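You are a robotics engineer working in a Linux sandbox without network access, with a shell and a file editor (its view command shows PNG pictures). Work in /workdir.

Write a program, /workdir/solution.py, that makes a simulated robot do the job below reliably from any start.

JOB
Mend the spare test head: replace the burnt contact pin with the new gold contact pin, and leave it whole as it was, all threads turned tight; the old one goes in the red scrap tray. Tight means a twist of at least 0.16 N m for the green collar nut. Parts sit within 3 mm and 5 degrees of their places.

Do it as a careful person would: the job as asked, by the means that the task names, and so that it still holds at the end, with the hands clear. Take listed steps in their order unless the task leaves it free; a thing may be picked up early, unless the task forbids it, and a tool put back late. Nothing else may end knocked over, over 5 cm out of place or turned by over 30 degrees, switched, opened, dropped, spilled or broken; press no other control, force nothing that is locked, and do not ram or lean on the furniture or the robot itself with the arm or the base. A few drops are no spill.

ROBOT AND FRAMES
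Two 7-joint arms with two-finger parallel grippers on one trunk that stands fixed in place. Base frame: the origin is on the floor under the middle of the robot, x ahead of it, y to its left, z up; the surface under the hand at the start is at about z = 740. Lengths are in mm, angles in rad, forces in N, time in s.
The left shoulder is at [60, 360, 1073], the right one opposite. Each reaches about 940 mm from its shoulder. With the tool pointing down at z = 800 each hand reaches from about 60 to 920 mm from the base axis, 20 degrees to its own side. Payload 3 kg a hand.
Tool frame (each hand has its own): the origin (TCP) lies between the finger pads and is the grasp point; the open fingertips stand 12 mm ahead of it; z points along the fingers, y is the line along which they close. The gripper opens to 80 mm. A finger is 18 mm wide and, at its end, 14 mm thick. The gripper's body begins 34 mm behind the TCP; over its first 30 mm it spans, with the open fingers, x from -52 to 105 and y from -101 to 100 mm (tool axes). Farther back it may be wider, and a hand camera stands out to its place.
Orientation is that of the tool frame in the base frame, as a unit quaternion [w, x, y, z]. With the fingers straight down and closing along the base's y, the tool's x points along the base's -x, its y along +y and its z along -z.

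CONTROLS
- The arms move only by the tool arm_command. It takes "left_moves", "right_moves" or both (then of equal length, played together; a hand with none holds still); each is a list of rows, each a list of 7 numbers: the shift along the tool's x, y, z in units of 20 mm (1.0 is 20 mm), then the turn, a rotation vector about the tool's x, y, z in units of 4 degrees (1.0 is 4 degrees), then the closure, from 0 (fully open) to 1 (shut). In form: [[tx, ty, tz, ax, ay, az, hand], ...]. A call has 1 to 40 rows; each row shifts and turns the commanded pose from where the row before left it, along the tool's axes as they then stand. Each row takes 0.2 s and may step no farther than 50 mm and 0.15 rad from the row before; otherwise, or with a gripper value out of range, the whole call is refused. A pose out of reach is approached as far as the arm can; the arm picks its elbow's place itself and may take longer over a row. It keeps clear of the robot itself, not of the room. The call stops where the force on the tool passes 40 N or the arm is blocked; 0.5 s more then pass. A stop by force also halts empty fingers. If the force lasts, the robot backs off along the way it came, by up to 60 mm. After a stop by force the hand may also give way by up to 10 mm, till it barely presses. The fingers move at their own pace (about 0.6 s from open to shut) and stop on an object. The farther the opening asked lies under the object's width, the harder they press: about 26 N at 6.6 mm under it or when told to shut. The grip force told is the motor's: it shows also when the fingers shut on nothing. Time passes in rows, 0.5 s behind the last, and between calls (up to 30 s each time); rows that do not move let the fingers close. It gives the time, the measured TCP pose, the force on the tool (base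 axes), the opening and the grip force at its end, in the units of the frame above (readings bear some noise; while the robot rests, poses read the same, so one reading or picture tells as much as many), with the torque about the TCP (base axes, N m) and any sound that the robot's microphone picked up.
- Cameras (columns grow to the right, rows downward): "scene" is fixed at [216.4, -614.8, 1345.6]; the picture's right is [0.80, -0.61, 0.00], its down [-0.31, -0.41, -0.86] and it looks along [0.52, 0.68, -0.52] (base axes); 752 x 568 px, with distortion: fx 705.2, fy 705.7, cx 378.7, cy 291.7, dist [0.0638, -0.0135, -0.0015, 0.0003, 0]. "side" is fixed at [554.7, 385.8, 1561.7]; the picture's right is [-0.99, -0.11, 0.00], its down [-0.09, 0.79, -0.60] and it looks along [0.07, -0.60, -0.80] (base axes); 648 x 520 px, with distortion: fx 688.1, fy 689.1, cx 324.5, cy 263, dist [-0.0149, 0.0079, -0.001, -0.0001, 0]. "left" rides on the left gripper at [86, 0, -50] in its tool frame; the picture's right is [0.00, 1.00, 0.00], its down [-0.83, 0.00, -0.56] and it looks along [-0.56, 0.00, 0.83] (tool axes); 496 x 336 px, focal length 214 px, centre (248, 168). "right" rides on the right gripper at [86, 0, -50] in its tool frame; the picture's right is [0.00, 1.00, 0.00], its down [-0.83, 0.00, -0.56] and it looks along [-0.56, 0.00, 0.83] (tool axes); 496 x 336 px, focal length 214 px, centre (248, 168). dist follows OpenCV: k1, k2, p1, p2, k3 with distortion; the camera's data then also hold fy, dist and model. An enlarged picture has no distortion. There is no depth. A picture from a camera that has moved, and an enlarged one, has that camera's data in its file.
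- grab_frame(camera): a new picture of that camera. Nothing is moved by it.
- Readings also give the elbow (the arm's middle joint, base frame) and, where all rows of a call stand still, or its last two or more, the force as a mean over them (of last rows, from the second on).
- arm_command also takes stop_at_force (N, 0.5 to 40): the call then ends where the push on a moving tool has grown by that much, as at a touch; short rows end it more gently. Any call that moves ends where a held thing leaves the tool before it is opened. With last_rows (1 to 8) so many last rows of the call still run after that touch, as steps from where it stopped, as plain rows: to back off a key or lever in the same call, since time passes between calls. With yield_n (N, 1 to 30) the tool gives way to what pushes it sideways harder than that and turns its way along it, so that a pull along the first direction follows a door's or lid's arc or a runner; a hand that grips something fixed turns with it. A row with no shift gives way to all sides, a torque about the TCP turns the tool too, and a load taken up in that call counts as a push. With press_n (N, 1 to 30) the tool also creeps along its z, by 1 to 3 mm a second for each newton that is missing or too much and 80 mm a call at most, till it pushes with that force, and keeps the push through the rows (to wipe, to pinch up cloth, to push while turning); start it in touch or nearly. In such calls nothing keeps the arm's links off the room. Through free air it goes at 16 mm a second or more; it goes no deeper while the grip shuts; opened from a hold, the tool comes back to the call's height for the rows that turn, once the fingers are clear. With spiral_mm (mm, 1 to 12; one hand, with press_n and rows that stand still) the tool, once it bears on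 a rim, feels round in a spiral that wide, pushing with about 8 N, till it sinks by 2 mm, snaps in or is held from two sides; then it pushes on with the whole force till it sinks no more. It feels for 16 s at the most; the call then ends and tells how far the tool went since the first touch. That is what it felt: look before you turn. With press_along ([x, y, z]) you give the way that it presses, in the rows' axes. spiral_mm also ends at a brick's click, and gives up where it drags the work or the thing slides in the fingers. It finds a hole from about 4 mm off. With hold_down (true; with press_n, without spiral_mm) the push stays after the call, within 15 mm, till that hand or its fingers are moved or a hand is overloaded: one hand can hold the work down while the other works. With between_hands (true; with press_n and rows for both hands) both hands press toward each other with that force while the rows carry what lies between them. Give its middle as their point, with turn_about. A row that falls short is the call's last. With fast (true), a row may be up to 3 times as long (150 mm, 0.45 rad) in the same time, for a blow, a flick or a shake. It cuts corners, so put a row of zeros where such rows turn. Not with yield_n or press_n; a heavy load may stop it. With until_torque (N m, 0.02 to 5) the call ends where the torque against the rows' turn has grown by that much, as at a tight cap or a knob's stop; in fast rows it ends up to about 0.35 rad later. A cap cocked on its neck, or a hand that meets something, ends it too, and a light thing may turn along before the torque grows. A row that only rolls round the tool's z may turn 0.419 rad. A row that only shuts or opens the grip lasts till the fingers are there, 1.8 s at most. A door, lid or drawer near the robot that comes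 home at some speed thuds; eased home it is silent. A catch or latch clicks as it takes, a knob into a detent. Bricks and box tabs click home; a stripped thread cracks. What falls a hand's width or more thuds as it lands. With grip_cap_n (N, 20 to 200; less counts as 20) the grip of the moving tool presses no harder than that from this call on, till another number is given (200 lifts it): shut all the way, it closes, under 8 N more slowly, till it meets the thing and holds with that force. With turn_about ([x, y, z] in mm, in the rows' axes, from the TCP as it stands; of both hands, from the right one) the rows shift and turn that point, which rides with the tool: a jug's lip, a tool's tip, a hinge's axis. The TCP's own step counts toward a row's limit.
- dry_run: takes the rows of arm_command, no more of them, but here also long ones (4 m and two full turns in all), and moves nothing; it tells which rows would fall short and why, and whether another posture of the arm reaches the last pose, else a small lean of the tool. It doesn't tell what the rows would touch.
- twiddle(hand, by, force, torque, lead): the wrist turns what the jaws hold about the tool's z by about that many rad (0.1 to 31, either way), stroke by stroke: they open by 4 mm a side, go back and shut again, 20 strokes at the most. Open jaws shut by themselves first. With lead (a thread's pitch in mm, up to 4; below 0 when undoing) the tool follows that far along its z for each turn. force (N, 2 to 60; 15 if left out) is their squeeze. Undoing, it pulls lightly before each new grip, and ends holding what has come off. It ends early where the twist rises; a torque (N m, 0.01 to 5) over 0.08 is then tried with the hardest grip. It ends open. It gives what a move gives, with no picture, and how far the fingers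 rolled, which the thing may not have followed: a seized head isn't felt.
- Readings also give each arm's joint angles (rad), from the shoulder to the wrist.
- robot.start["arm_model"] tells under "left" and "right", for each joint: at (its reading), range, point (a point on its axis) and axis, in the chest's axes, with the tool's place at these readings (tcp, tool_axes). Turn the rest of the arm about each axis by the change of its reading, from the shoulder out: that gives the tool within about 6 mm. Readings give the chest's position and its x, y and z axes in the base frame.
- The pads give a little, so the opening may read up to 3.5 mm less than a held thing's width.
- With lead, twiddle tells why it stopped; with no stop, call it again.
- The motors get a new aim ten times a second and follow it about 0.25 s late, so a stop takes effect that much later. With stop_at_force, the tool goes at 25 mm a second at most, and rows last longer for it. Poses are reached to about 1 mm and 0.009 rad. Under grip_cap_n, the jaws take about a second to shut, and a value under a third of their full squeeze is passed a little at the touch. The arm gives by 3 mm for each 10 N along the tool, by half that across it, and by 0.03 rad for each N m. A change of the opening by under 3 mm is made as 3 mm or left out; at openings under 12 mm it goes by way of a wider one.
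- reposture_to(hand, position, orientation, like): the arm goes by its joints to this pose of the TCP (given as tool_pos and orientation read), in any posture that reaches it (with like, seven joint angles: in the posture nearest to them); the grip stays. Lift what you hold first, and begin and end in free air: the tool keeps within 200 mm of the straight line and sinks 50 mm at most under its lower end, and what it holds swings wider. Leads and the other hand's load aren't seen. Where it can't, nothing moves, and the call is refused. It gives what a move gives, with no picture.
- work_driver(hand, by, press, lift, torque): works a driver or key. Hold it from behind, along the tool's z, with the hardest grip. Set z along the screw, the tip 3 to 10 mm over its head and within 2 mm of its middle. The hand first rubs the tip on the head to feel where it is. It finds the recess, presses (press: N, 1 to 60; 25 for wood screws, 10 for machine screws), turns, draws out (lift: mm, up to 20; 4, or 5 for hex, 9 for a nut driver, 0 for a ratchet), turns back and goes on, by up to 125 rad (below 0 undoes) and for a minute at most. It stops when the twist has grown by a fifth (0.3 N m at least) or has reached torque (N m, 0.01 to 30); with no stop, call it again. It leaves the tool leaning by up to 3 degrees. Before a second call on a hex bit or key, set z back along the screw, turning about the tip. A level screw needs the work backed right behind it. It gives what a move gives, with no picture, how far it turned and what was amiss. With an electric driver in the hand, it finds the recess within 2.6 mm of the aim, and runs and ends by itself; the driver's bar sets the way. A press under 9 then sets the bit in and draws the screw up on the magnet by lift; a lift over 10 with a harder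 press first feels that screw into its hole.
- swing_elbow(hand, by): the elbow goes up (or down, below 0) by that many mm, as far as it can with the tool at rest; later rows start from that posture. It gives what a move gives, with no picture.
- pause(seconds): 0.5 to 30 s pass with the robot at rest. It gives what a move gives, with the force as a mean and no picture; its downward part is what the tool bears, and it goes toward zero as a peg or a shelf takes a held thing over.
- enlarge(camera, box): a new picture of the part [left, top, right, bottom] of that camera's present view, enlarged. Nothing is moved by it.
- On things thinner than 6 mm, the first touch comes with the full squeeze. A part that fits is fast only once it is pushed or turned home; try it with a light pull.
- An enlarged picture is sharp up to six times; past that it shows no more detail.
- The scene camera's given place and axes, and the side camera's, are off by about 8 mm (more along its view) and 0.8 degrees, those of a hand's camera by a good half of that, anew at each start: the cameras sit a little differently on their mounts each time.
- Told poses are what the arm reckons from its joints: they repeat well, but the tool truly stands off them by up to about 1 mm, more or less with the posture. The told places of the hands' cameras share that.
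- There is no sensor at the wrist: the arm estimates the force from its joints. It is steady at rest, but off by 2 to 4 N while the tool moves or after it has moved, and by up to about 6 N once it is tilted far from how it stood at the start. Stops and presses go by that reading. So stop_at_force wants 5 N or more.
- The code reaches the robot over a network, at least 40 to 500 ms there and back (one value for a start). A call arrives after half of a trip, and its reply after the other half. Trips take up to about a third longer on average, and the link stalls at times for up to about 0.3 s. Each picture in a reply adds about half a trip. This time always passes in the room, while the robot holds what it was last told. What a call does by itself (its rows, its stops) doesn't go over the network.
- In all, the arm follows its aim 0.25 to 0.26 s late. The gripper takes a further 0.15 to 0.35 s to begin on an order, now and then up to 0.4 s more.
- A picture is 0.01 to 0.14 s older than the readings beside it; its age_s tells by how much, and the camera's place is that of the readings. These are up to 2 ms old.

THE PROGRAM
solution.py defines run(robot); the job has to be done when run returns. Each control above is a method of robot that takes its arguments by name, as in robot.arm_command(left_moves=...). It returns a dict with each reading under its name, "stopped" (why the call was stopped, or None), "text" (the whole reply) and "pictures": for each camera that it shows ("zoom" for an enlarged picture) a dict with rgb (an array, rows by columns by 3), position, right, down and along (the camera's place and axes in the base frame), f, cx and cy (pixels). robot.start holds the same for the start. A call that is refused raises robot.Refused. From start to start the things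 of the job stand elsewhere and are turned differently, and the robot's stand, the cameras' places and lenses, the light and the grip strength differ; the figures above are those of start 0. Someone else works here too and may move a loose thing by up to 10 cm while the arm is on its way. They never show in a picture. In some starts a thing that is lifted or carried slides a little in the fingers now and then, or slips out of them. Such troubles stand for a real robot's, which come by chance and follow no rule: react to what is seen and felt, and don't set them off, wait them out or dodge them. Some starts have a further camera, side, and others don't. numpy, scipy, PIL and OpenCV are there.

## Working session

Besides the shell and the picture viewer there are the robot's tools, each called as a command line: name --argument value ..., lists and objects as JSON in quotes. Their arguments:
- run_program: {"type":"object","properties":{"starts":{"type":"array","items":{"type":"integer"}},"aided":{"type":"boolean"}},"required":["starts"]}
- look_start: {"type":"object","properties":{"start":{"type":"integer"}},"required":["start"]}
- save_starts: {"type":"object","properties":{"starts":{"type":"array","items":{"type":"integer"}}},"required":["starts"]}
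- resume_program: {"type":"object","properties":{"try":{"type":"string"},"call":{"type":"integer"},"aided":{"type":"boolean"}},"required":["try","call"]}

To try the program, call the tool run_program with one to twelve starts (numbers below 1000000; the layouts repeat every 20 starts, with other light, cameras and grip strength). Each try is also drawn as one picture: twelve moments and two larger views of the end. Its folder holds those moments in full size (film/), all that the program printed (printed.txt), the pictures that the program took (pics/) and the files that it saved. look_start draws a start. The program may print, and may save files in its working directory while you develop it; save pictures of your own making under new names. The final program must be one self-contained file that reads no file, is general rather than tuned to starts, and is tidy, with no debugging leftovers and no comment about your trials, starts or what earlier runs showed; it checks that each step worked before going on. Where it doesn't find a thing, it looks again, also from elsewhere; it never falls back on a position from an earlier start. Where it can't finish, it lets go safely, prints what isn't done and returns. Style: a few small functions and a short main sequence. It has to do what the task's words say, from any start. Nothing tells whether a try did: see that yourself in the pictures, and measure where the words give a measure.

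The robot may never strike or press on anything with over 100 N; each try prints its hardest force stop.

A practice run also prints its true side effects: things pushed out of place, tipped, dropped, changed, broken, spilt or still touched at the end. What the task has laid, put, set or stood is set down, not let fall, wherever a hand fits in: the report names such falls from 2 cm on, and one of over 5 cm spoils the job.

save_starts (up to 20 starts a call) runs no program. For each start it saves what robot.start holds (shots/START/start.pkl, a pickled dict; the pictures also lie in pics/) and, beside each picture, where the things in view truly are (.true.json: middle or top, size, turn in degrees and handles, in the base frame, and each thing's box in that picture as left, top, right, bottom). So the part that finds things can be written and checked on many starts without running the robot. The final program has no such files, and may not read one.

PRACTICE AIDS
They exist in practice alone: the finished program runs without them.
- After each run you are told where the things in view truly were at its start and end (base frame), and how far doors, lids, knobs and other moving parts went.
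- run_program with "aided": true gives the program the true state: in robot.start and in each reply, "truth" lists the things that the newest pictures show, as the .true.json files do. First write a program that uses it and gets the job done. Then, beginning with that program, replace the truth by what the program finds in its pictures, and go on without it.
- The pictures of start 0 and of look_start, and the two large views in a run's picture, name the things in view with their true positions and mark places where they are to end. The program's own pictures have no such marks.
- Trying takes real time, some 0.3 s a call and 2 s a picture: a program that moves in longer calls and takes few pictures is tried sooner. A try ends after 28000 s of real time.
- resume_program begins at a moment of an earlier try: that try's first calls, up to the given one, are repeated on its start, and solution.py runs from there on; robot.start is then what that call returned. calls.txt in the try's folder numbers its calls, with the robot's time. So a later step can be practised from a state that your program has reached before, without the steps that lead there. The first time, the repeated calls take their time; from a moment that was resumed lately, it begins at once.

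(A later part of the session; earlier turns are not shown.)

run_program --starts '[112,113,114,115,116,117,118,119,130,150,124,144]'

```text
start 112: the program ran to its end; ended at 720 s after 282 calls; force stops 0; side effects: none; picture: runs/035_start112/film.png
truly, at the start (base frame, mm): gold contact pin middle [764.0, 148.0, 775.0], turned -61.0 degrees; steel nose sleeve middle [650.0, 40.0, 817.0], turned -90.0 degrees; green collar nut middle [650.0, 40.0, 803.0], turned -90.0 degrees; burnt contact pin middle [650.0, 40.0, 817.0], turned -90.0 degrees; red scrap tray top [660.0, -180.0, 744.0], turned -90.0 degrees; red scrap tray middle [660.0, -180.0, 752.0], turned -90.0 degrees; leaflet middle [862.0, -173.0, 873.0], turned -83.0 degrees
truly, at the end (base frame, mm): gold contact pin middle [650.0, 40.0, 817.0], turned -62.0 degrees; white pin insulator middle [650.0, 40.0, 815.0], turned -89.0 degrees; steel nose sleeve middle [650.0, 40.0, 817.0], turned -90.0 degrees; green collar nut middle [650.0, 40.0, 803.0], turned 88.0 degrees; burnt contact pin middle [665.0, -172.0, 750.0], turned -90.0 degrees; red scrap tray top [660.0, -180.0, 744.0], turned -90.0 degrees
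The test head is mended.

start 113: the program ran to its end; ended at 756 s after 275 calls; force stops 0; side effects: none; picture: runs/035_start113/film.png
truly, at the start (base frame, mm): gold contact pin middle [646.0, 274.0, 775.0], turned -59.0 degrees; steel nose sleeve middle [550.0, 90.0, 817.0], turned -90.0 degrees; green collar nut middle [550.0, 90.0, 803.0], turned -90.0 degrees; burnt contact pin middle [550.0, 90.0, 817.0], turned -90.0 degrees; red scrap tray top [560.0, -130.0, 744.0], turned -90.0 degrees; leaflet middle [808.0, -50.0, 873.0], turned -86.0 degrees; red scrap tray middle [560.0, -130.0, 752.0], turned -90.0 degrees; spare pin block middle [635.0, 293.0, 750.0], turned -59.0 degrees
truly, at the end (base frame, mm): gold contact pin middle [550.0, 90.0, 817.0], turned -57.0 degrees; white pin insulator middle [550.0, 90.0, 815.0], turned -91.0 degrees; steel nose sleeve middle [550.0, 90.0, 817.0], turned -90.0 degrees; green collar nut middle [550.0, 90.0, 803.0], turned 90.0 degrees; burnt contact pin middle [563.0, -127.0, 750.0], turned -89.0 degrees; red scrap tray top [560.0, -130.0, 744.0], turned -90.0 degrees; spare pin block middle [635.0, 293.0, 750.0], turned -59.0 degrees
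The test head is mended.

start 114: the program ran to its end; ended at 711 s after 288 calls; force stops 0; side effects: none; picture: runs/035_start114/film.png
truly, at the start (base frame, mm): gold contact pin middle [613.0, 285.0, 775.0], turned -104.0 degrees; steel nose sleeve middle [550.0, 90.0, 817.0], turned -90.0 degrees; green collar nut middle [550.0, 90.0, 803.0], turned -90.0 degrees; burnt contact pin middle [550.0, 90.0, 817.0], turned -90.0 degrees; red scrap tray top [560.0, -130.0, 744.0], turned -90.0 degrees; leaflet middle [776.0, -73.0, 873.0], turned -76.0 degrees; red scrap tray middle [560.0, -130.0, 752.0], turned -90.0 degrees; spare pin block middle [618.0, 306.0, 750.0], turned -104.0 degrees
truly, at the end (base frame, mm): gold contact pin middle [550.0, 90.0, 817.0], turned -104.0 degrees; white pin insulator middle [550.0, 90.0, 815.0], turned -92.0 degrees; steel nose sleeve middle [550.0, 90.0, 817.0], turned -91.0 degrees; green collar nut middle [550.0, 90.0, 803.0], turned 90.0 degrees; burnt contact pin middle [566.0, -132.0, 750.0], turned -89.0 degrees; red scrap tray top [560.0, -130.0, 744.0], turned -90.0 degrees; spare pin block middle [618.0, 306.0, 750.0], turned -104.0 degrees
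The test head is mended.

start 115: the program ran to its end; ended at 883 s after 342 calls; force stops 0; side effects: contact pin on the floor; picture: runs/035_start115/film.png
truly, at the start (base frame, mm): gold contact pin middle [821.0, 285.0, 775.0], turned -78.0 degrees; steel nose sleeve middle [700.0, 90.0, 817.0], turned -90.0 degrees; green collar nut middle [700.0, 90.0, 803.0], turned -90.0 degrees; burnt contact pin middle [700.0, 90.0, 817.0], turned -90.0 degrees; red scrap tray top [710.0, -130.0, 744.0], turned -90.0 degrees; red scrap tray middle [710.0, -130.0, 752.0], turned -90.0 degrees; spare pin block middle [816.0, 306.0, 750.0], turned -78.0 degrees
truly, at the end (base frame, mm): gold contact pin middle [346.0, 52.0, 6.0], turned 90.0 degrees; white pin insulator middle [597.0, 157.0, 753.0], turned -90.0 degrees; steel nose sleeve middle [604.0, -3.0, 755.0], turned -90.0 degrees; green collar nut middle [597.0, 77.0, 749.0], turned 74.0 degrees; burnt contact pin middle [711.0, -131.0, 750.0], turned -90.0 degrees; red scrap tray top [710.0, -130.0, 744.0], turned -90.0 degrees
Trying again: the gold pin hangs askew in the fingers.
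Trying again: the gold pin stopped 27 mm short.
Trying again: the gold pin slipped out of the fingers.
Trying again: the gold pin slipped out of the fingers.
Stopped: the gold pin was not found. Not done: fit the gold pin, fit the insulator, fit the nose sleeve, tighten the collar nut.

start 116: the program ran to its end; ended at 689 s after 267 calls; force stops 0; side effects: none; picture: runs/035_start116/film.png
truly, at the start (base frame, mm): gold contact pin middle [495.0, 47.0, 775.0], turned -118.0 degrees; steel nose sleeve middle [600.0, -60.0, 817.0], turned -90.0 degrees; green collar nut middle [600.0, -60.0, 803.0], turned -90.0 degrees; burnt contact pin middle [600.0, -60.0, 817.0], turned -90.0 degrees; red scrap tray top [610.0, -280.0, 744.0], turned -90.0 degrees; spare pin block middle [506.0, 66.0, 750.0], turned -118.0 degrees; red scrap tray middle [610.0, -280.0, 752.0], turned -90.0 degrees; leaflet middle [774.0, -305.0, 873.0], turned -89.0 degrees
truly, at the end (base frame, mm): gold contact pin middle [600.0, -60.0, 817.0], turned -120.0 degrees; white pin insulator middle [600.0, -60.0, 815.0], turned -89.0 degrees; steel nose sleeve middle [600.0, -60.0, 817.0], turned -89.0 degrees; green collar nut middle [600.0, -60.0, 803.0], turned 91.0 degrees; burnt contact pin middle [614.0, -279.0, 750.0], turned -90.0 degrees; red scrap tray top [610.0, -280.0, 744.0], turned -90.0 degrees; red scrap tray middle [610.0, -280.0, 752.0], turned -90.0 degrees
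The test head is mended.

start 117: the program ran to its end; ended at 633 s after 268 calls; force stops 0; side effects: none; picture: runs/035_start117/film.png
truly, at the start (base frame, mm): gold contact pin middle [538.0, 158.0, 775.0], turned -96.0 degrees; steel nose sleeve middle [550.0, -10.0, 817.0], turned -90.0 degrees; green collar nut middle [550.0, -10.0, 803.0], turned -90.0 degrees; burnt contact pin middle [550.0, -10.0, 817.0], turned -90.0 degrees; red scrap tray top [560.0, -230.0, 744.0], turned -90.0 degrees; spare pin block middle [541.0, 179.0, 750.0], turned -96.0 degrees; red scrap tray middle [560.0, -230.0, 752.0], turned -90.0 degrees; leaflet middle [818.0, -195.0, 873.0], turned -87.0 degrees
truly, at the end (base frame, mm): gold contact pin middle [550.0, -10.0, 817.0], turned -96.0 degrees; white pin insulator middle [550.0, -10.0, 815.0], turned -91.0 degrees; steel nose sleeve middle [550.0, -10.0, 817.0], turned -90.0 degrees; green collar nut middle [550.0, -10.0, 803.0], turned 77.0 degrees; burnt contact pin middle [563.0, -230.0, 750.0], turned -90.0 degrees; red scrap tray top [560.0, -230.0, 744.0], turned -90.0 degrees; red scrap tray middle [560.0, -230.0, 752.0], turned -90.0 degrees
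The test head is mended.

start 118: the program ran to its end; ended at 672 s after 277 calls; force stops 0; side effects: none; picture: runs/035_start118/film.png
truly, at the start (base frame, mm): gold contact pin middle [487.0, 191.0, 775.0], turned -130.0 degrees; steel nose sleeve middle [600.0, 140.0, 817.0], turned -90.0 degrees; green collar nut middle [600.0, 140.0, 803.0], turned -90.0 degrees; burnt contact pin middle [600.0, 140.0, 817.0], turned -90.0 degrees; red scrap tray top [610.0, -80.0, 744.0], turned -90.0 degrees; leaflet middle [779.0, -128.0, 873.0], turned -91.0 degrees; red scrap tray middle [610.0, -80.0, 752.0], turned -90.0 degrees; spare pin block middle [501.0, 208.0, 750.0], turned -130.0 degrees
truly, at the end (base frame, mm): gold contact pin middle [600.0, 140.0, 817.0], turned -129.0 degrees; white pin insulator middle [600.0, 140.0, 815.0], turned -84.0 degrees; steel nose sleeve middle [600.0, 140.0, 817.0], turned -90.0 degrees; green collar nut middle [600.0, 140.0, 803.0], turned 62.0 degrees; burnt contact pin middle [617.0, -72.0, 750.0], turned -91.0 degrees; red scrap tray top [610.0, -80.0, 744.0], turned -90.0 degrees; spare pin block middle [501.0, 208.0, 750.0], turned -130.0 degrees
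The test head is mended.

start 119: the program ran to its end; ended at 860 s after 352 calls; force stops 0; side effects: none; picture: runs/035_start119/film.png
truly, at the start (base frame, mm): gold contact pin middle [659.0, 183.0, 775.0], turned -113.0 degrees; steel nose sleeve middle [650.0, -10.0, 817.0], turned -90.0 degrees; green collar nut middle [650.0, -10.0, 803.0], turned -90.0 degrees; burnt contact pin middle [650.0, -10.0, 817.0], turned -90.0 degrees; red scrap tray top [660.0, -230.0, 744.0], turned -90.0 degrees; red scrap tray middle [660.0, -230.0, 752.0], turned -90.0 degrees; leaflet middle [863.0, -182.0, 873.0], turned -86.0 degrees; spare pin block middle [668.0, 204.0, 750.0], turned -113.0 degrees
truly, at the end (base frame, mm): gold contact pin middle [650.0, -10.0, 817.0], turned -114.0 degrees; white pin insulator middle [650.0, -10.0, 815.0], turned -94.0 degrees; steel nose sleeve middle [650.0, -10.0, 817.0], turned -89.0 degrees; green collar nut middle [650.0, -10.0, 803.0], turned 76.0 degrees; burnt contact pin middle [662.0, -231.0, 750.0], turned -90.0 degrees; red scrap tray top [660.0, -230.0, 744.0], turned -90.0 degrees
Trying again: the burnt pin slipped out of the fingers.
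Trying again: the insulator slipped out of the fingers.
The test head is mended.

start 130: the program ran to its end; ended at 662 s after 288 calls; force stops 0; side effects: none; picture: runs/035_start130/film.png
truly, at the start (base frame, mm): gold contact pin middle [530.0, 156.0, 775.0], turned -128.0 degrees; steel nose sleeve middle [600.0, -60.0, 817.0], turned -90.0 degrees; green collar nut middle [600.0, -60.0, 803.0], turned -90.0 degrees; burnt contact pin middle [600.0, -60.0, 817.0], turned -90.0 degrees; red scrap tray top [610.0, -280.0, 744.0], turned -90.0 degrees; leaflet middle [803.0, -287.0, 873.0], turned -95.0 degrees; red scrap tray middle [610.0, -280.0, 752.0], turned -90.0 degrees; spare pin block middle [544.0, 173.0, 750.0], turned -128.0 degrees
truly, at the end (base frame, mm): gold contact pin middle [600.0, -60.0, 817.0], turned -128.0 degrees; white pin insulator middle [600.0, -60.0, 815.0], turned -88.0 degrees; steel nose sleeve middle [600.0, -60.0, 817.0], turned -88.0 degrees; green collar nut middle [600.0, -60.0, 803.0], turned 88.0 degrees; burnt contact pin middle [608.0, -281.0, 750.0], turned -90.0 degrees; red scrap tray top [610.0, -280.0, 744.0], turned -90.0 degrees; red scrap tray middle [610.0, -280.0, 752.0], turned -90.0 degrees
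Trying again: the insulator has moved.
The test head is mended.

start 150: the program ran to its end; ended at 860 s after 362 calls; force stops 0; side effects: none; picture: runs/035_start150/film.png
truly, at the start (base frame, mm): gold contact pin middle [530.0, 156.0, 775.0], turned -128.0 degrees; steel nose sleeve middle [600.0, -60.0, 817.0], turned -90.0 degrees; green collar nut middle [600.0, -60.0, 803.0], turned -90.0 degrees; burnt contact pin middle [600.0, -60.0, 817.0], turned -90.0 degrees; red scrap tray top [610.0, -280.0, 744.0], turned -90.0 degrees; spare pin block middle [544.0, 173.0, 750.0], turned -128.0 degrees; leaflet middle [803.0, -287.0, 873.0], turned -95.0 degrees; red scrap tray middle [610.0, -280.0, 752.0], turned -90.0 degrees
truly, at the end (base frame, mm): gold contact pin middle [600.0, -60.0, 817.0], turned -127.0 degrees; white pin insulator middle [600.0, -60.0, 815.0], turned 37.0 degrees; steel nose sleeve middle [600.0, -60.0, 817.0], turned -90.0 degrees; green collar nut middle [600.0, -60.0, 803.0], turned 87.0 degrees; burnt contact pin middle [609.0, -286.0, 750.0], turned -90.0 degrees; red scrap tray top [610.0, -280.0, 744.0], turned -90.0 degrees; red scrap tray middle [610.0, -280.0, 752.0], turned -90.0 degrees
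Trying again: the insulator slipped out of the fingers.
Trying again: the insulator slipped out of the fingers.
The test head is mended.

start 124: the program ran to its end; ended at 715 s after 283 calls; force stops 0; side effects: none; picture: runs/035_start124/film.png
truly, at the start (base frame, mm): gold contact pin middle [630.0, 319.0, 775.0], turned -109.0 degrees; steel nose sleeve middle [600.0, 90.0, 817.0], turned -90.0 degrees; green collar nut middle [600.0, 90.0, 803.0], turned -90.0 degrees; burnt contact pin middle [600.0, 90.0, 817.0], turned -90.0 degrees; red scrap tray top [610.0, -130.0, 744.0], turned -90.0 degrees; leaflet middle [798.0, -150.0, 873.0], turned -85.0 degrees; red scrap tray middle [610.0, -130.0, 752.0], turned -90.0 degrees; spare pin block middle [638.0, 339.0, 750.0], turned -109.0 degrees
truly, at the end (base frame, mm): gold contact pin middle [600.0, 90.0, 817.0], turned -108.0 degrees; white pin insulator middle [600.0, 90.0, 815.0], turned -89.0 degrees; steel nose sleeve middle [600.0, 90.0, 817.0], turned -90.0 degrees; green collar nut middle [600.0, 90.0, 803.0], turned 73.0 degrees; burnt contact pin middle [612.0, -134.0, 750.0], turned -88.0 degrees; red scrap tray top [610.0, -130.0, 744.0], turned -90.0 degrees; spare pin block middle [637.0, 338.0, 750.0], turned -109.0 degrees
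The test head is mended.

start 144: the program ran to its end; ended at 669 s after 288 calls; force stops 0; side effects: none; picture: runs/035_start144/film.png
truly, at the start (base frame, mm): gold contact pin middle [630.0, 319.0, 775.0], turned -109.0 degrees; steel nose sleeve middle [600.0, 90.0, 817.0], turned -90.0 degrees; green collar nut middle [600.0, 90.0, 803.0], turned -90.0 degrees; burnt contact pin middle [600.0, 90.0, 817.0], turned -90.0 degrees; red scrap tray top [610.0, -130.0, 744.0], turned -90.0 degrees; leaflet middle [798.0, -150.0, 873.0], turned -85.0 degrees; red scrap tray middle [610.0, -130.0, 752.0], turned -90.0 degrees; spare pin block middle [638.0, 339.0, 750.0], turned -109.0 degrees
truly, at the end (base frame, mm): gold contact pin middle [600.0, 90.0, 817.0], turned -109.0 degrees; white pin insulator middle [600.0, 90.0, 815.0], turned -91.0 degrees; steel nose sleeve middle [600.0, 90.0, 817.0], turned -121.0 degrees; green collar nut middle [600.0, 90.0, 803.0], turned 89.0 degrees; burnt contact pin middle [613.0, -124.0, 750.0], turned -90.0 degrees; red scrap tray top [610.0, -130.0, 744.0], turned -90.0 degrees; spare pin block middle [638.0, 339.0, 750.0], turned -109.0 degrees
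Trying again: the nose sleeve has moved.
The test head is mended.
```

View /workdir/runs/035_start115/film.png

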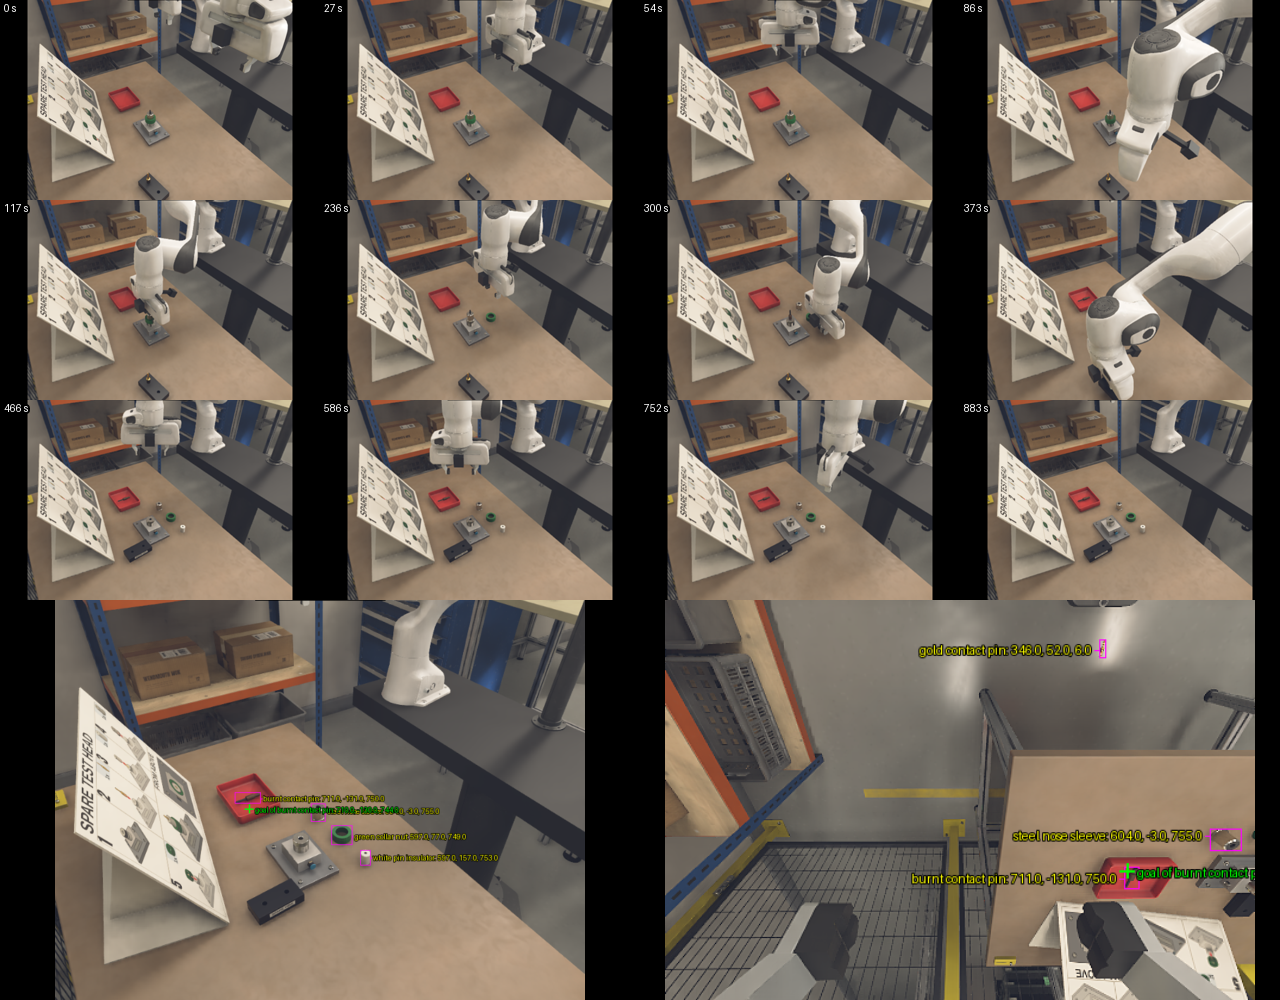

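```bash
cd /workdir && ls runs/035_start115 runs/035_start115/pics | head -150; sed -n 170,345p runs/035_start115/calls.txt | cut -c1-220; cat dev/pick.py
```

```text
runs/035_start115:
calls.txt
film
film.png
pics
printed.txt
solution.py

runs/035_start115/pics:
000_left.json
000_left.png
000_right.json
000_right.png
000_scene.json
000_scene.png
000_side.json
000_side.png
003_right.json
003_right.png
004_zoom.json
004_zoom.png
007_zoom.json
007_zoom.png
009_zoom.json
009_zoom.png
011_zoom.json
011_zoom.png
014_zoom.json
014_zoom.png
016_zoom.json
016_zoom.png
019_right.json
019_right.png
021_right.json
021_right.png
024_right.json
024_right.png
028_left.json
028_left.png
029_zoom.json
029_zoom.png
031_zoom.json
031_zoom.png
033_zoom.json
033_zoom.png
036_zoom.json
036_zoom.png
039_zoom.json
039_zoom.png
042_zoom.json
042_zoom.png
044_left.json
044_left.png
047_left.json
047_left.png
049_left.json
049_left.png
052_left.json
052_left.png
054_left.json
054_left.png
057_left.json
057_left.png
059_zoom.json
059_zoom.png
062_zoom.json
062_zoom.png
064_zoom.json
064_zoom.png
067_zoom.json
067_zoom.png
069_zoom.json
069_zoom.png
072_zoom.json
072_zoom.png
076_zoom.json
076_zoom.png
077_right.json
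077_right.png
082_zoom.json
082_zoom.png
098_zoom.json
098_zoom.png
106_zoom.json
106_zoom.png
107_right.json
107_right.png
109_zoom.json
109_zoom.png
110_right.json
110_right.png
114_zoom.json
114_zoom.png
122_zoom.json
122_zoom.png
130_zoom.json
130_zoom.png
131_right.json
131_right.png
133_zoom.json
133_zoom.png
134_right.json
134_right.png
138_zoom.json
138_zoom.png
146_zoom.json
146_zoom.png
155_zoom.json
155_zoom.png
156_left.json
156_left.png
160_zoom.json
160_zoom.png
161_right.json
161_right.png
165_zoom.json
165_zoom.png
173_zoom.json
173_zoom.png
181_zoom.json
181_zoom.png
182_right.json
182_right.png
185_zoom.json
185_zoom.png
186_left.json
186_left.png
190_zoom.json
190_zoom.png
198_zoom.json
198_zoom.png
206_left.json
206_left.png
211_left.json
211_left.png
213_left.json
213_left.png
215_left.json
215_left.png
219_zoom.json
219_zoom.png
221_zoom.json
221_zoom.png
223_zoom.json
223_zoom.png
225_right.json
225_right.png
230_zoom.json
230_zoom.png
239_right.json
170 380.3 s enlarge
171 380.4 s dry_run
172 386.1 s arm_command
173 387.1 s arm_command
174 389.4 s arm_command
175 393.5 s arm_command
176 397.1 s arm_command
177 397.1 s grab_frame
178 397.3 s dry_run
179 399.5 s arm_command
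180 402.0 s arm_command
181 404.2 s arm_command
182 404.2 s grab_frame
183 408.1 s arm_command
184 408.1 s grab_frame
185 410.6 s arm_command
186 410.6 s grab_frame
187 413.8 s arm_command
188 417.9 s arm_command
189 418.0 s enlarge
190 421.8 s arm_command
191 421.8 s enlarge
192 424.2 s arm_command
193 424.3 s enlarge
194 433.4 s arm_command
195 433.4 s grab_frame
196 433.6 s dry_run
197 439.1 s arm_command
198 441.1 s arm_command
199 441.1 s enlarge
200 443.0 s arm_command
201 447.1 s arm_command
202 449.3 s arm_command
203 450.4 s arm_command
204 450.5 s dry_run
205 452.2 s arm_command
206 455.8 s arm_command
207 462.6 s arm_command
208 462.6 s grab_frame
209 466.4 s arm_command
210 466.5 s grab_frame
211 468.9 s arm_command
212 469.0 s grab_frame
213 472.9 s arm_command
214 475.9 s arm_command
215 475.9 s enlarge
216 479.7 s arm_command
217 479.8 s enlarge
218 482.1 s arm_command
219 482.2 s enlarge
220 495.3 s arm_command
221 495.3 s enlarge
222 499.1 s arm_command
223 499.2 s enlarge
224 501.6 s arm_command
225 501.6 s enlarge
226 515.7 s arm_command
227 520.2 s arm_command
228 520.2 s enlarge
229 524.0 s arm_command
230 524.1 s enlarge
231 526.5 s arm_command
232 526.5 s enlarge
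233 537.2 s arm_command
234 540.3 s arm_command
235 540.4 s enlarge
236 544.1 s arm_command
237 544.2 s enlarge
238 546.5 s arm_command
239 546.6 s enlarge
240 555.5 s arm_command
241 555.5 s enlarge
242 559.3 s arm_command
243 559.4 s enlarge
244 561.7 s arm_command
245 561.8 s enlarge
246 577.6 s arm_command
247 581.8 s arm_command
248 581.8 s enlarge
249 585.6 s arm_command
250 585.6 s enlarge
251 588.0 s arm_command
252 588.1 s enlarge
253 605.4 s arm_command
254 605.4 s grab_frame
255 609.2 s arm_command
256 609.3 s grab_frame
257 611.7 s arm_command
258 611.8 s grab_frame
259 615.8 s arm_command
260 618.9 s arm_command
261 619.0 s enlarge
262 622.8 s arm_command
263 622.8 s enlarge
264 625.2 s arm_command
265 625.2 s enlarge
266 637.6 s arm_command
267 637.6 s enlarge
268 641.4 s arm_command
269 641.5 s enlarge
270 643.8 s arm_command
271 643.9 s enlarge
272 657.4 s arm_command
273 661.9 s arm_command
274 662.0 s enlarge
275 665.8 s arm_command
276 665.8 s enlarge
277 668.2 s arm_command
278 668.3 s enlarge
279 679.1 s arm_command
280 682.2 s arm_command
281 682.3 s enlarge
282 686.1 s arm_command
283 686.2 s enlarge
284 688.7 s arm_command
285 688.8 s enlarge
286 698.7 s arm_command
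287 698.7 s enlarge
288 702.5 s arm_command
289 702.5 s enlarge
290 704.9 s arm_command
291 705.0 s enlarge
292 722.6 s arm_command
293 727.5 s arm_command
294 727.6 s enlarge
295 731.4 s arm_command
296 731.4 s enlarge
297 733.8 s arm_command
298 733.8 s enlarge
299 751.6 s arm_command
300 751.7 s grab_frame
301 755.7 s arm_command
302 755.7 s grab_frame
303 758.2 s arm_command
304 758.2 s grab_frame
305 762.4 s arm_command
306 765.3 s arm_command
307 765.4 s enlarge
308 769.2 s arm_command
309 769.2 s enlarge
310 771.6 s arm_command
311 771.7 s enlarge
312 786.4 s arm_command
313 786.4 s enlarge
314 790.2 s arm_command
315 790.3 s enlarge
316 792.7 s arm_command
317 792.7 s enlarge
318 807.9 s arm_command
319 807.9 s enlarge
320 811.7 s arm_command
321 811.7 s enlarge
322 814.1 s arm_command
323 814.2 s enlarge
324 828.7 s arm_command
325 828.8 s enlarge
326 832.5 s arm_command
327 832.6 s enlarge
328 835.0 s arm_command
329 835.0 s enlarge
330 844.6 s arm_command
331 844.7 s enlarge
332 848.5 s arm_command
333 848.5 s enlarge
334 850.9 s arm_command
335 851.0 s enlarge
336 866.7 s arm_command
337 866.8 s enlarge
338 870.5 s arm_command
339 870.6 s enlarge
340 873.0 s arm_command
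341 873.0 s enlarge
342 882.9 s arm_command
import sys,pickle,cv2,numpy as np,glob
# usage: pick.py w 018s5:43,44 018s7:1-3
w=int(sys.argv[1]); t=[]
for a in sys.argv[2:]:
    r,ids=a.split(':'); n,s=r.split('s'); L=pickle.load(open(f'runs/{int(n):03d}_start{s}/data.pkl','rb'))['log']; I=[]
    for x in ids.split(','):
        if '-' in x: i,j=x.split('-'); I+=range(int(i),int(j)+1)
        else: I.append(int(x))
    for i in I:
        d=L[i]; im=cv2.resize(d['pic']['rgb'],(w,w*336//496),interpolation=cv2.INTER_AREA); cv2.putText(im,f"{r} {i} {d['side'][0]} {d['tag']}",(2,12),0,0.45,(255,255,0),1); t.append(im)
cols=min(len(t),1984//w)
while len(t)%cols: t.append(t[0]*0)
cv2.imwrite('/tmp/a.png',np.vstack([np.hstack(t[k:k+cols]) for k in range(0,len(t),cols)])[...,::-1])
```

```bash
cd /workdir && ls runs/035_start115/pics/*.png | sed -n 58,90p | xargs -n1 basename | tr '\n' ' '; ls runs/035_start115/film; cat runs/035_start115/printed.txt; cat > dev/sheet.py <<'E'
import sys,cv2,glob,numpy as np,os
# sheet.py w rundir first last
w=int(sys.argv[1]); fs=[f for f in sorted(glob.glob(sys.argv[2]+'/pics/*.png')) if int(sys.argv[3])<=int(os.path.basename(f)[:3])<=int(sys.argv[4])]
t=[]
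for f in fs:
    im=cv2.resize(cv2.imread(f),(w,w*336//496),interpolation=cv2.INTER_AREA); cv2.putText(im,os.path.basename(f),(2,14),0,0.5,(0,255,255),1); t.append(im)
cols=min(len(t),1984//w)
while len(t)%cols: t.append(t[0]*0)
cv2.imwrite('/tmp/a.png',np.vstack([np.hstack(t[k:k+cols]) for k in range(0,len(t),cols)]))
E
python dev/sheet.py 490 runs/035_start115 185 250
```

```text
185_zoom.png 186_left.png 190_zoom.png 198_zoom.png 206_left.png 211_left.png 213_left.png 215_left.png 219_zoom.png 221_zoom.png 223_zoom.png 225_right.png 230_zoom.png 239_right.png 242_right.png 244_right.png 247_zoom.png 249_zoom.png 251_zoom.png 254_zoom.png 256_zoom.png 258_zoom.png 261_zoom.png 264_zoom.png 266_zoom.png 269_zoom.png 271_zoom.png 273_zoom.png 276_zoom.png 278_zoom.png 280_zoom.png 283_zoom.png 286_zoom.png 00_0s.png
01_27s.png
02_54s.png
03_86s.png
04_117s.png
05_236s.png
06_300s.png
07_373s.png
08_466s.png
09_586s.png
10_752s.png
11_883s.png
Trying again: the gold pin hangs askew in the fingers.
Trying again: the gold pin stopped 27 mm short.
Trying again: the gold pin slipped out of the fingers.
Trying again: the gold pin slipped out of the fingers.
Stopped: the gold pin was not found. Not done: fit the gold pin, fit the insulator, fit the nose sleeve, tighten the collar nut.
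```

View /tmp/a.png

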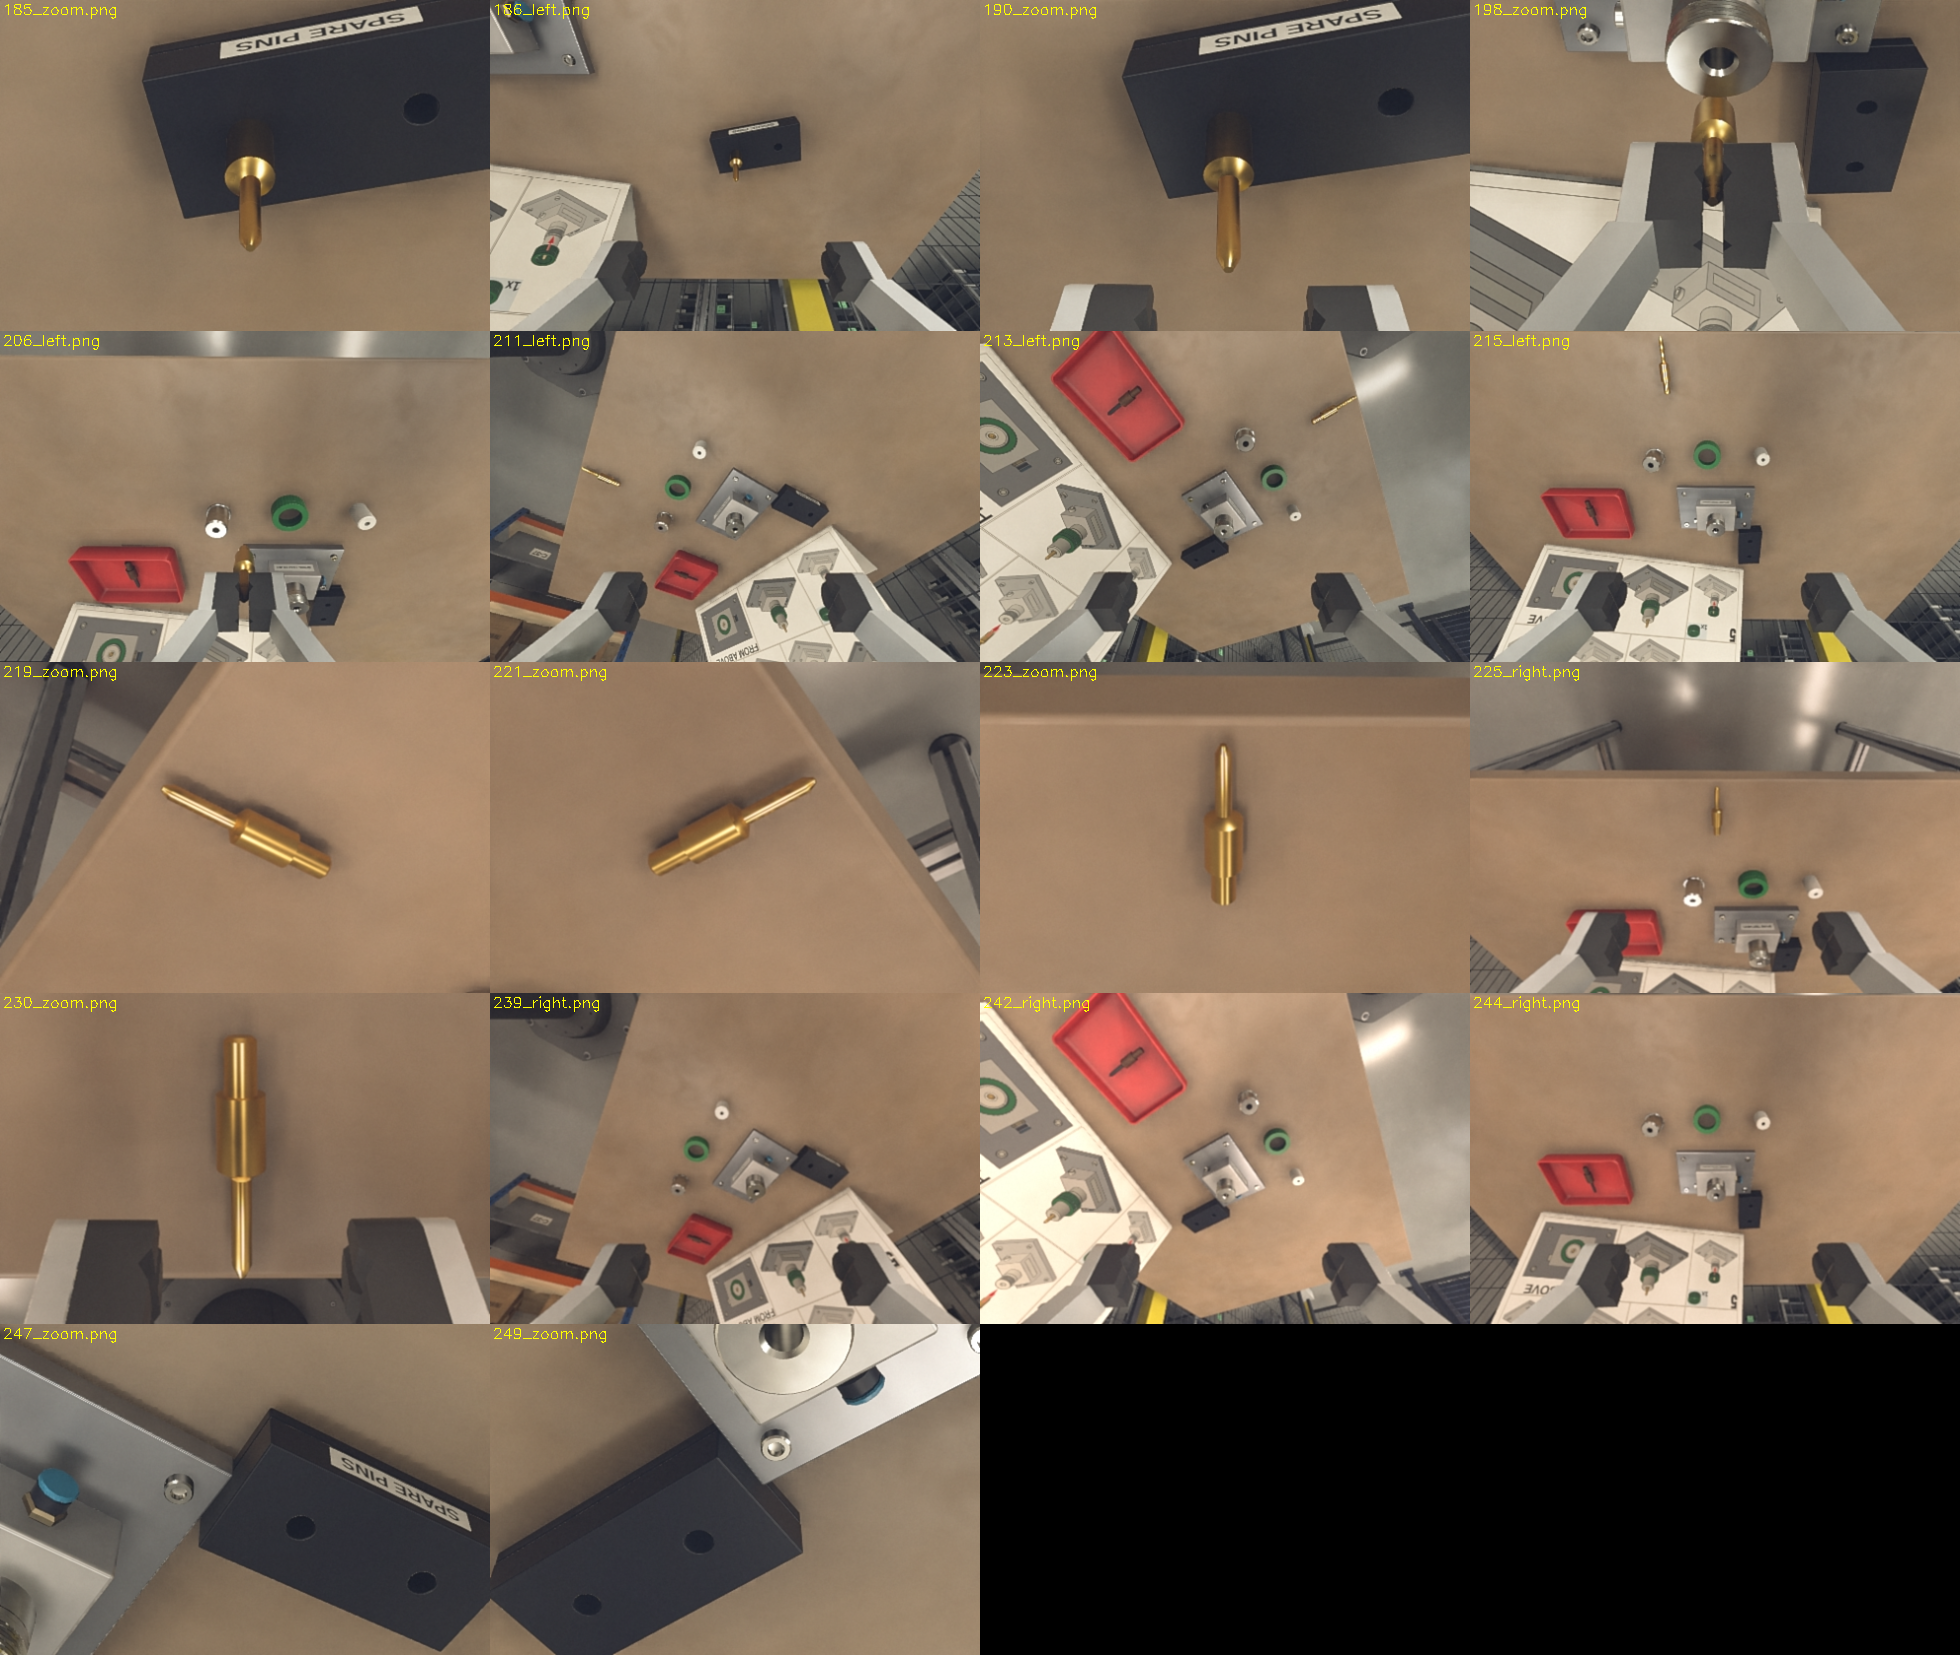

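```bash
cd /workdir && cat dev/spy.py dev/mk.sh dev/quiet.py dev/drop.py dev/seat.py dev/tip.py; cp dev/core.py dev/core_v5.py; sh dev/mk.sh dev/quiet.py; sed -n 140,172p runs/035_start115/calls.txt | tr '\n' ';'
```

```text
# ======================= dev harness (not part of the solution) =======================
import pickle, time, functools, traceback
np.set_printoptions(precision=1, suppress=True, linewidth=200)
LOG=[]; TRUTH={}; STATE={}; HOOKS={}
NAMES={'collar nut':('green collar nut',8.5),'nose sleeve':('steel nose sleeve',14.5),'insulator':('white pin insulator',12.5),'burnt pin':('burnt contact pin',29.5),'gold pin':('gold contact pin',29.5),'test head':('steel nose sleeve',14.5)}
class Spy:
    def __init__(s,r): s.r=r; s.start=r.start; s.Refused=r.Refused; s.t=0; s.eat(r.start); s.dry=0
    def eat(s,rep):
        for t in rep.get('truth') or []:
            if 'centre' in t:
                old=TRUTH.get(t['name']); TRUTH[t['name']]=t; b=STATE.get('bench')
                held=b and b.hand.load and NAMES[b.hand.load.name][0]==t['name']
                if old and not held and np.linalg.norm(np.subtract(old['centre'],t['centre']))>6: print('      ** truth',t['name'],old['centre'],'->',t['centre'],'tilt',t['tilt'])
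    def __getattr__(s,name):
        def call(**kw):
            rep=getattr(s.r,name)(**kw); s.eat(rep); s.t=rep.get('time_s',s.t)
            if name in('grab_frame','enlarge'):
                pic=list(rep['pictures'].values())[0]; b=STATE['bench']; h=b.hand
                LOG.append(dict(tag=STATE.get('tag',''),side=kw['camera'],pic=pic,truth=rep.get('truth'),pose=h.pose.copy(),axes=h.axes.copy(),mount=h.mount.copy(),tint=h.table_tint,neck=h.neck,load=h.load and h.load.name,hold=h.hold))
            elif name=='dry_run':
                s.dry+=1
                if 'short' in rep['text']: print('      dry',rep['text'][:110])
            elif name=='reposture_to': print('      REPOSTURE',s.t,STATE['bench'].hand.pose)
            elif name=='twiddle': print('      twiddle',kw['by'],'t',s.t,rep[kw['hand']+'_tool_pos'],'w',rep[kw['hand']+'_width'],'rolled',rep['text'].split('fingers rolled:')[-1].replace('\n',' ')[:150])
            elif name=='arm_command':
                side='left' if 'left_moves' in kw else 'right'
                if 'short' in rep['text'] and not rep['stopped']: print('      fell short',s.t,rep[side+'_tool_pos'],rep['text'].split('chest axes')[1][60:260].replace('\n',' '))
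                if (rep['stopped'] and 'as much as was asked' not in rep['stopped']) or 'spiral_mm' in kw: print('      stop',s.t,'from',STATE['bench'].hand.pose[:3],'of',len(kw[side+'_moves']),rep[side+'_tool_pos'],'F',rep[side+'_wrist_force'],'w',rep[side+'_width'],str(rep['stopped'])[:90 if 'spiral_mm' not in kw else 200], rep['text'].split('chest axes')[1][70:].replace('\n',' ') if 'spiral_mm' in kw else '')
            return rep
        return call
def off(part,point=None,axis=None):
    n,h=NAMES[part.name]; t=TRUTH.get(n); point=part.point if point is None else point; axis=part.axis if axis is None else axis
    if point is None: return ''
    mid=point+(h+part.profile[0,0]-(PIN[0][0] if 'pin' in part.name else 0))*axis
    return 'mid %s tilt %.1f'%(mid,np.degrees(np.arccos(np.clip(axis[2],-1,1))))+(' | err %s true tilt %s'%(mid-t['centre'],t['tilt']) if t else '')
def spy(name,after=None):
    f=globals()[name]
    @functools.wraps(f)
    def g(*a,**k):
        part=next((x for x in a if isinstance(x,Part)),None) or STATE['bench'].hand.load
        old=STATE.get('tag',''); STATE['tag']=name+':'+(part.name if part else ''); STATE['scores']=[]
        try: r=f(*a,**k)
        finally: STATE['tag']=old
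        print('%6.1f #%d %s %s:'%(STATE['robot'].t,len(LOG),name,part.name if part else ''),after(r,part,*a) if after else '',flush=True)
        if name in HOOKS: HOOKS[name](part,*a)
        return r
    globals()[name]=g
_match=match
def match(*a,**k):
    r=_match(*a,**k); STATE.setdefault('scores',[]).append(round(float(r[0]),2)); return r
sc=lambda:str(STATE['scores'][-12:])
spy('find_head',lambda r,p,*a:f'{r} {sc()} tint {np.round(a[0].table_tint*100)}')
spy('calibrate',lambda r,p,b,*a:f'{b.hand.neck} {b.hand.mount[:3]} {np.degrees(b.hand.mount[3:])} {sc()} '+off(p,b.hand.neck))
spy('confirm',lambda r,p,*a:f'{r} {sc()} {off(p)}')
_scan0=scan
def scan(bench,part,spot):
    old=STATE.get('tag',''); STATE['tag']='scan:'+part.name; c=time.process_time()
    R=sorted(_scan0(bench,part,spot),key=lambda r:-r[0]); STATE['tag']=old
    LOG[-1]['scan']=(spot,0,[(o.name,o.point,o.axis) for o in bench.others(part)]); r=R[0]
    print('%6.1f #%d scan %s:'%(STATE['robot'].t,len(LOG),part.name),spot.round(),'cpu %.0f -> %.2f'%(time.process_time()-c,r[0]),off(part,r[1],r[2]),' '.join('%.2f/%d'%(x[0],np.degrees(np.arccos(np.clip(x[2][2],-1,1)))) for x in R[1:]),flush=True)
    return R
_changes=changes
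def changes(bench,part):
    old=STATE.get('tag',''); STATE['tag']='changes:'+part.name
    R=list(_changes(bench,part)); STATE['tag']=old; t=TRUTH.get(NAMES[part.name][0])
    LOG[-1]['changes']=dict(part=part.name,spots=R,others=[(o.name,o.point,o.axis) for o in bench.others(part)],relief=bench.relief.astype('f2'),truth=dict(TRUTH))
    print('%6.1f #%d changes %s:'%(STATE['robot'].t,len(LOG),part.name),' '.join(str((r-bench.hand.neck)[:2].round())+('*%.0f'%apart(r,np.array(t['centre'])) if t and apart(r,np.array(t['centre']))<30 else '') for r in R),flush=True)
    return R
spy('seek',lambda r,p,*a:off(p))
spy('plan',lambda r,p,b,_,spot,pit,lee:f'{b.hand.side} '+('NONE' if r is None else f'grasp {r[:3]} {np.degrees(r[3:])} touch {b.touch(p,r,p.span(r[3])):.0f}')+f' spot {spot} n {len(pit)} lee {lee} dry {STATE["robot"].dry}')
spy('pick',lambda r,p,h,*a:f'w {h.opening} hold {h.hold[0]}')
spy('inspect',lambda r,p,h:f'{sc()} hold {r[0]} axis {np.degrees(r[1])} '+off(p,h.pose[:3]+h.axes@r[0],h.axes@r[1]))
spy('lower',lambda r,p,b,*a:f'{p.point} tool {np.degrees(b.hand.pose[3:])}')
spy('tighten')
_Bench=Bench
class Bench(_Bench):
    def __init__(s,*a): super().__init__(*a); STATE['bench']=s
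_run=run
def run(robot):
    STATE['robot']=Spy(robot)
    try: _run(STATE['robot'])
    finally:
        b=STATE['bench']; pickle.dump(dict(log=LOG,charts=b.charts,relief=b.relief),open('data.pkl','wb'))
#!/bin/sh
cd /workdir; cat dev/core.py dev/spy.py "$@" > solution.py; python -c "import ast;ast.parse(open('solution.py').read())"

_run2=run
def run(robot):
    import sys,contextlib
    with open('log.txt','w') as f, contextlib.redirect_stdout(f): _run2(robot)
    print(*[l[:90] for l in open('log.txt').read().split('\n') if l.startswith(('Stopped','The test','The hand'))],sep='\n')

# ======================= fault injection =======================
import os
SEED=int.from_bytes(os.urandom(3),'big'); RNG=np.random.default_rng(SEED); DONE={}; P_DROP=.6
_carry=carry
def carry(bench,goal):
    hand=bench.hand; part=hand.load; key=(part.name,apart(hand.pose,hand.neck)<20)
    if key not in DONE:
        DONE[key]=1
        if RNG.random()<P_DROP and apart(goal,hand.pose)>30:
            to=hand.pose+RNG.uniform(.05,.95)*(goal-hand.pose)
            if RNG.random()<.7: to[3]=-hand.sign*RNG.uniform(-.8,1.5); to[4]=RNG.choice([-1,1])*RNG.uniform(.3,.8)
            _carry(bench,to); print('  DROP',part.name,'at',hand.pose[:3]-hand.neck*[1,1,0],np.degrees(hand.pose[3:]))
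            hand.jaws(part.width+16); hand.jaws(0)
    _carry(bench,goal)
_scan=scan
def scan(bench,part,*a):
    t=TRUTH.get(NAMES[part.name][0])
    if t and t['centre'][2]<700: raise Unfinished('ON THE FLOOR')
    STATE['scans']=STATE.get('scans',0)+1
    if STATE['scans']>7: raise Unfinished('SEEK FAILED')
    return _scan(bench,part,*a)
_seek=seek
def seek(bench,part):
    STATE['scans']=0; _seek(bench,part)

# ======================= slips right over the head =======================
import os
RNG=np.random.default_rng(int.from_bytes(os.urandom(3),'big')); DONE={}; P_SLIP=.6
def slip(hand,up):
    part=hand.load; hand.load=None; print('  SLIP',part.name,'up' if up else 'down','at %.0f'%(hand.pose[2]-hand.neck[2]-part.seat[2]))
    c=1-(hand.opening+7)/80; z=[0]*6
    hand.robot.arm_command(**{hand.side+'_moves':[z+[c]]*3})
    r=hand.robot.arm_command(**{hand.side+'_moves':[z+[1.]]*4})
    if up: r=hand.robot.arm_command(**{hand.side+'_moves':[list(hand.axes[2]*RNG.uniform(.3,.8))+[0,0,0,1.]]})
    print('   w',r[hand.side+'_width']); hand.load=part; hand.note({**r,'stopped':'left the tool'})
def chance(hand,up):
    key=(hand.load.name,up)
    if key in DONE or apart(hand.pose,hand.neck)>15: return False
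    DONE[key]=1; return RNG.random()<P_SLIP
_carry=carry
def carry(bench,goal):
    hand=bench.hand
    if chance(hand,True): hand.move(raised(hand.pose,RNG.uniform(3,25 if hand.load.is_pin else 55)),step=11); slip(hand,True)
    _carry(bench,goal)
_feel=Hand.feel
def feel(hand,pose,heights):
    if len(heights)==6 and chance(hand,False):
        h=RNG.uniform(3,hand.pose[2]-pose[2]); _feel(hand,pose,[x for x in heights if x>h]+[h]); slip(hand,False)
    return _feel(hand,pose,heights)
Hand.feel=feel
_scan=scan
def scan(bench,part,*a):
    t=TRUTH.get(NAMES[part.name][0])
    if t and t['centre'][2]<700: raise Unfinished('ON THE FLOOR')
    STATE['scans']=STATE.get('scans',0)+1
    if STATE['scans']>7: raise Unfinished('SEEK FAILED')
    return _scan(bench,part,*a)
_seek=seek
def seek(bench,part):
    STATE['scans']=0; _seek(bench,part)

# ======================= take parts with the very fingertips, unknown to the program =======================
import os
RNG=np.random.default_rng(int.from_bytes(os.urandom(3),'big')); DONE={}
_pick=pick
def pick(hand,part,grasp):
    _pick(hand,part,grasp); key=(part.name,apart(hand.pose,hand.neck)<20)
    if key not in DONE and part.axis[2]==1 and RNG.random()<.45:
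        DONE[key]=1
        top=part.point[2]+(2 if part.is_pin else part.depth(-1)-1)
        hand.load=None; hand.jaws(part.width+8)
        to=hand.pose.copy(); to[2]=top+12-RNG.uniform(2,5); to[:2]+=turn(to[3]*UP)[:2,0]*RNG.uniform(-8,8)
        print('  TIP',part.name,(to-hand.pose)[:3]); hand.move(to,step=4); hand.jaws(0); hand.load=part
_scan=scan
def scan(bench,part,*a):
    t=TRUTH.get(NAMES[part.name][0])
    if t and t['centre'][2]<700: raise Unfinished('ON THE FLOOR')
    return _scan(bench,part,*a)
140 324.2 s enlarge;141 325.9 s arm_command;142 330.0 s arm_command;143 332.0 s arm_command;144 333.1 s arm_command;145 333.2 s dry_run;146 339.8 s arm_command;147 339.8 s enlarge;148 340.9 s arm_command;149 344.1 s arm_command;150 347.4 s arm_command;151 348.5 s arm_command;152 352.9 s arm_command;153 354.4 s arm_command;154 354.5 s enlarge;155 354.7 s grab_frame;156 358.1 s arm_command;157 361.3 s arm_command;158 361.3 s enlarge;159 361.5 s grab_frame;160 362.1 s dry_run;161 363.1 s arm_command;162 364.7 s arm_command;163 364.7 s enlarge;164 366.3 s arm_command;165 370.5 s arm_command;166 372.6 s arm_command;167 373.6 s arm_command;168 373.6 s dry_run;169 380.2 s arm_command;170 380.3 s enlarge;171 380.4 s dry_run;172 386.1 s arm_command;
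```

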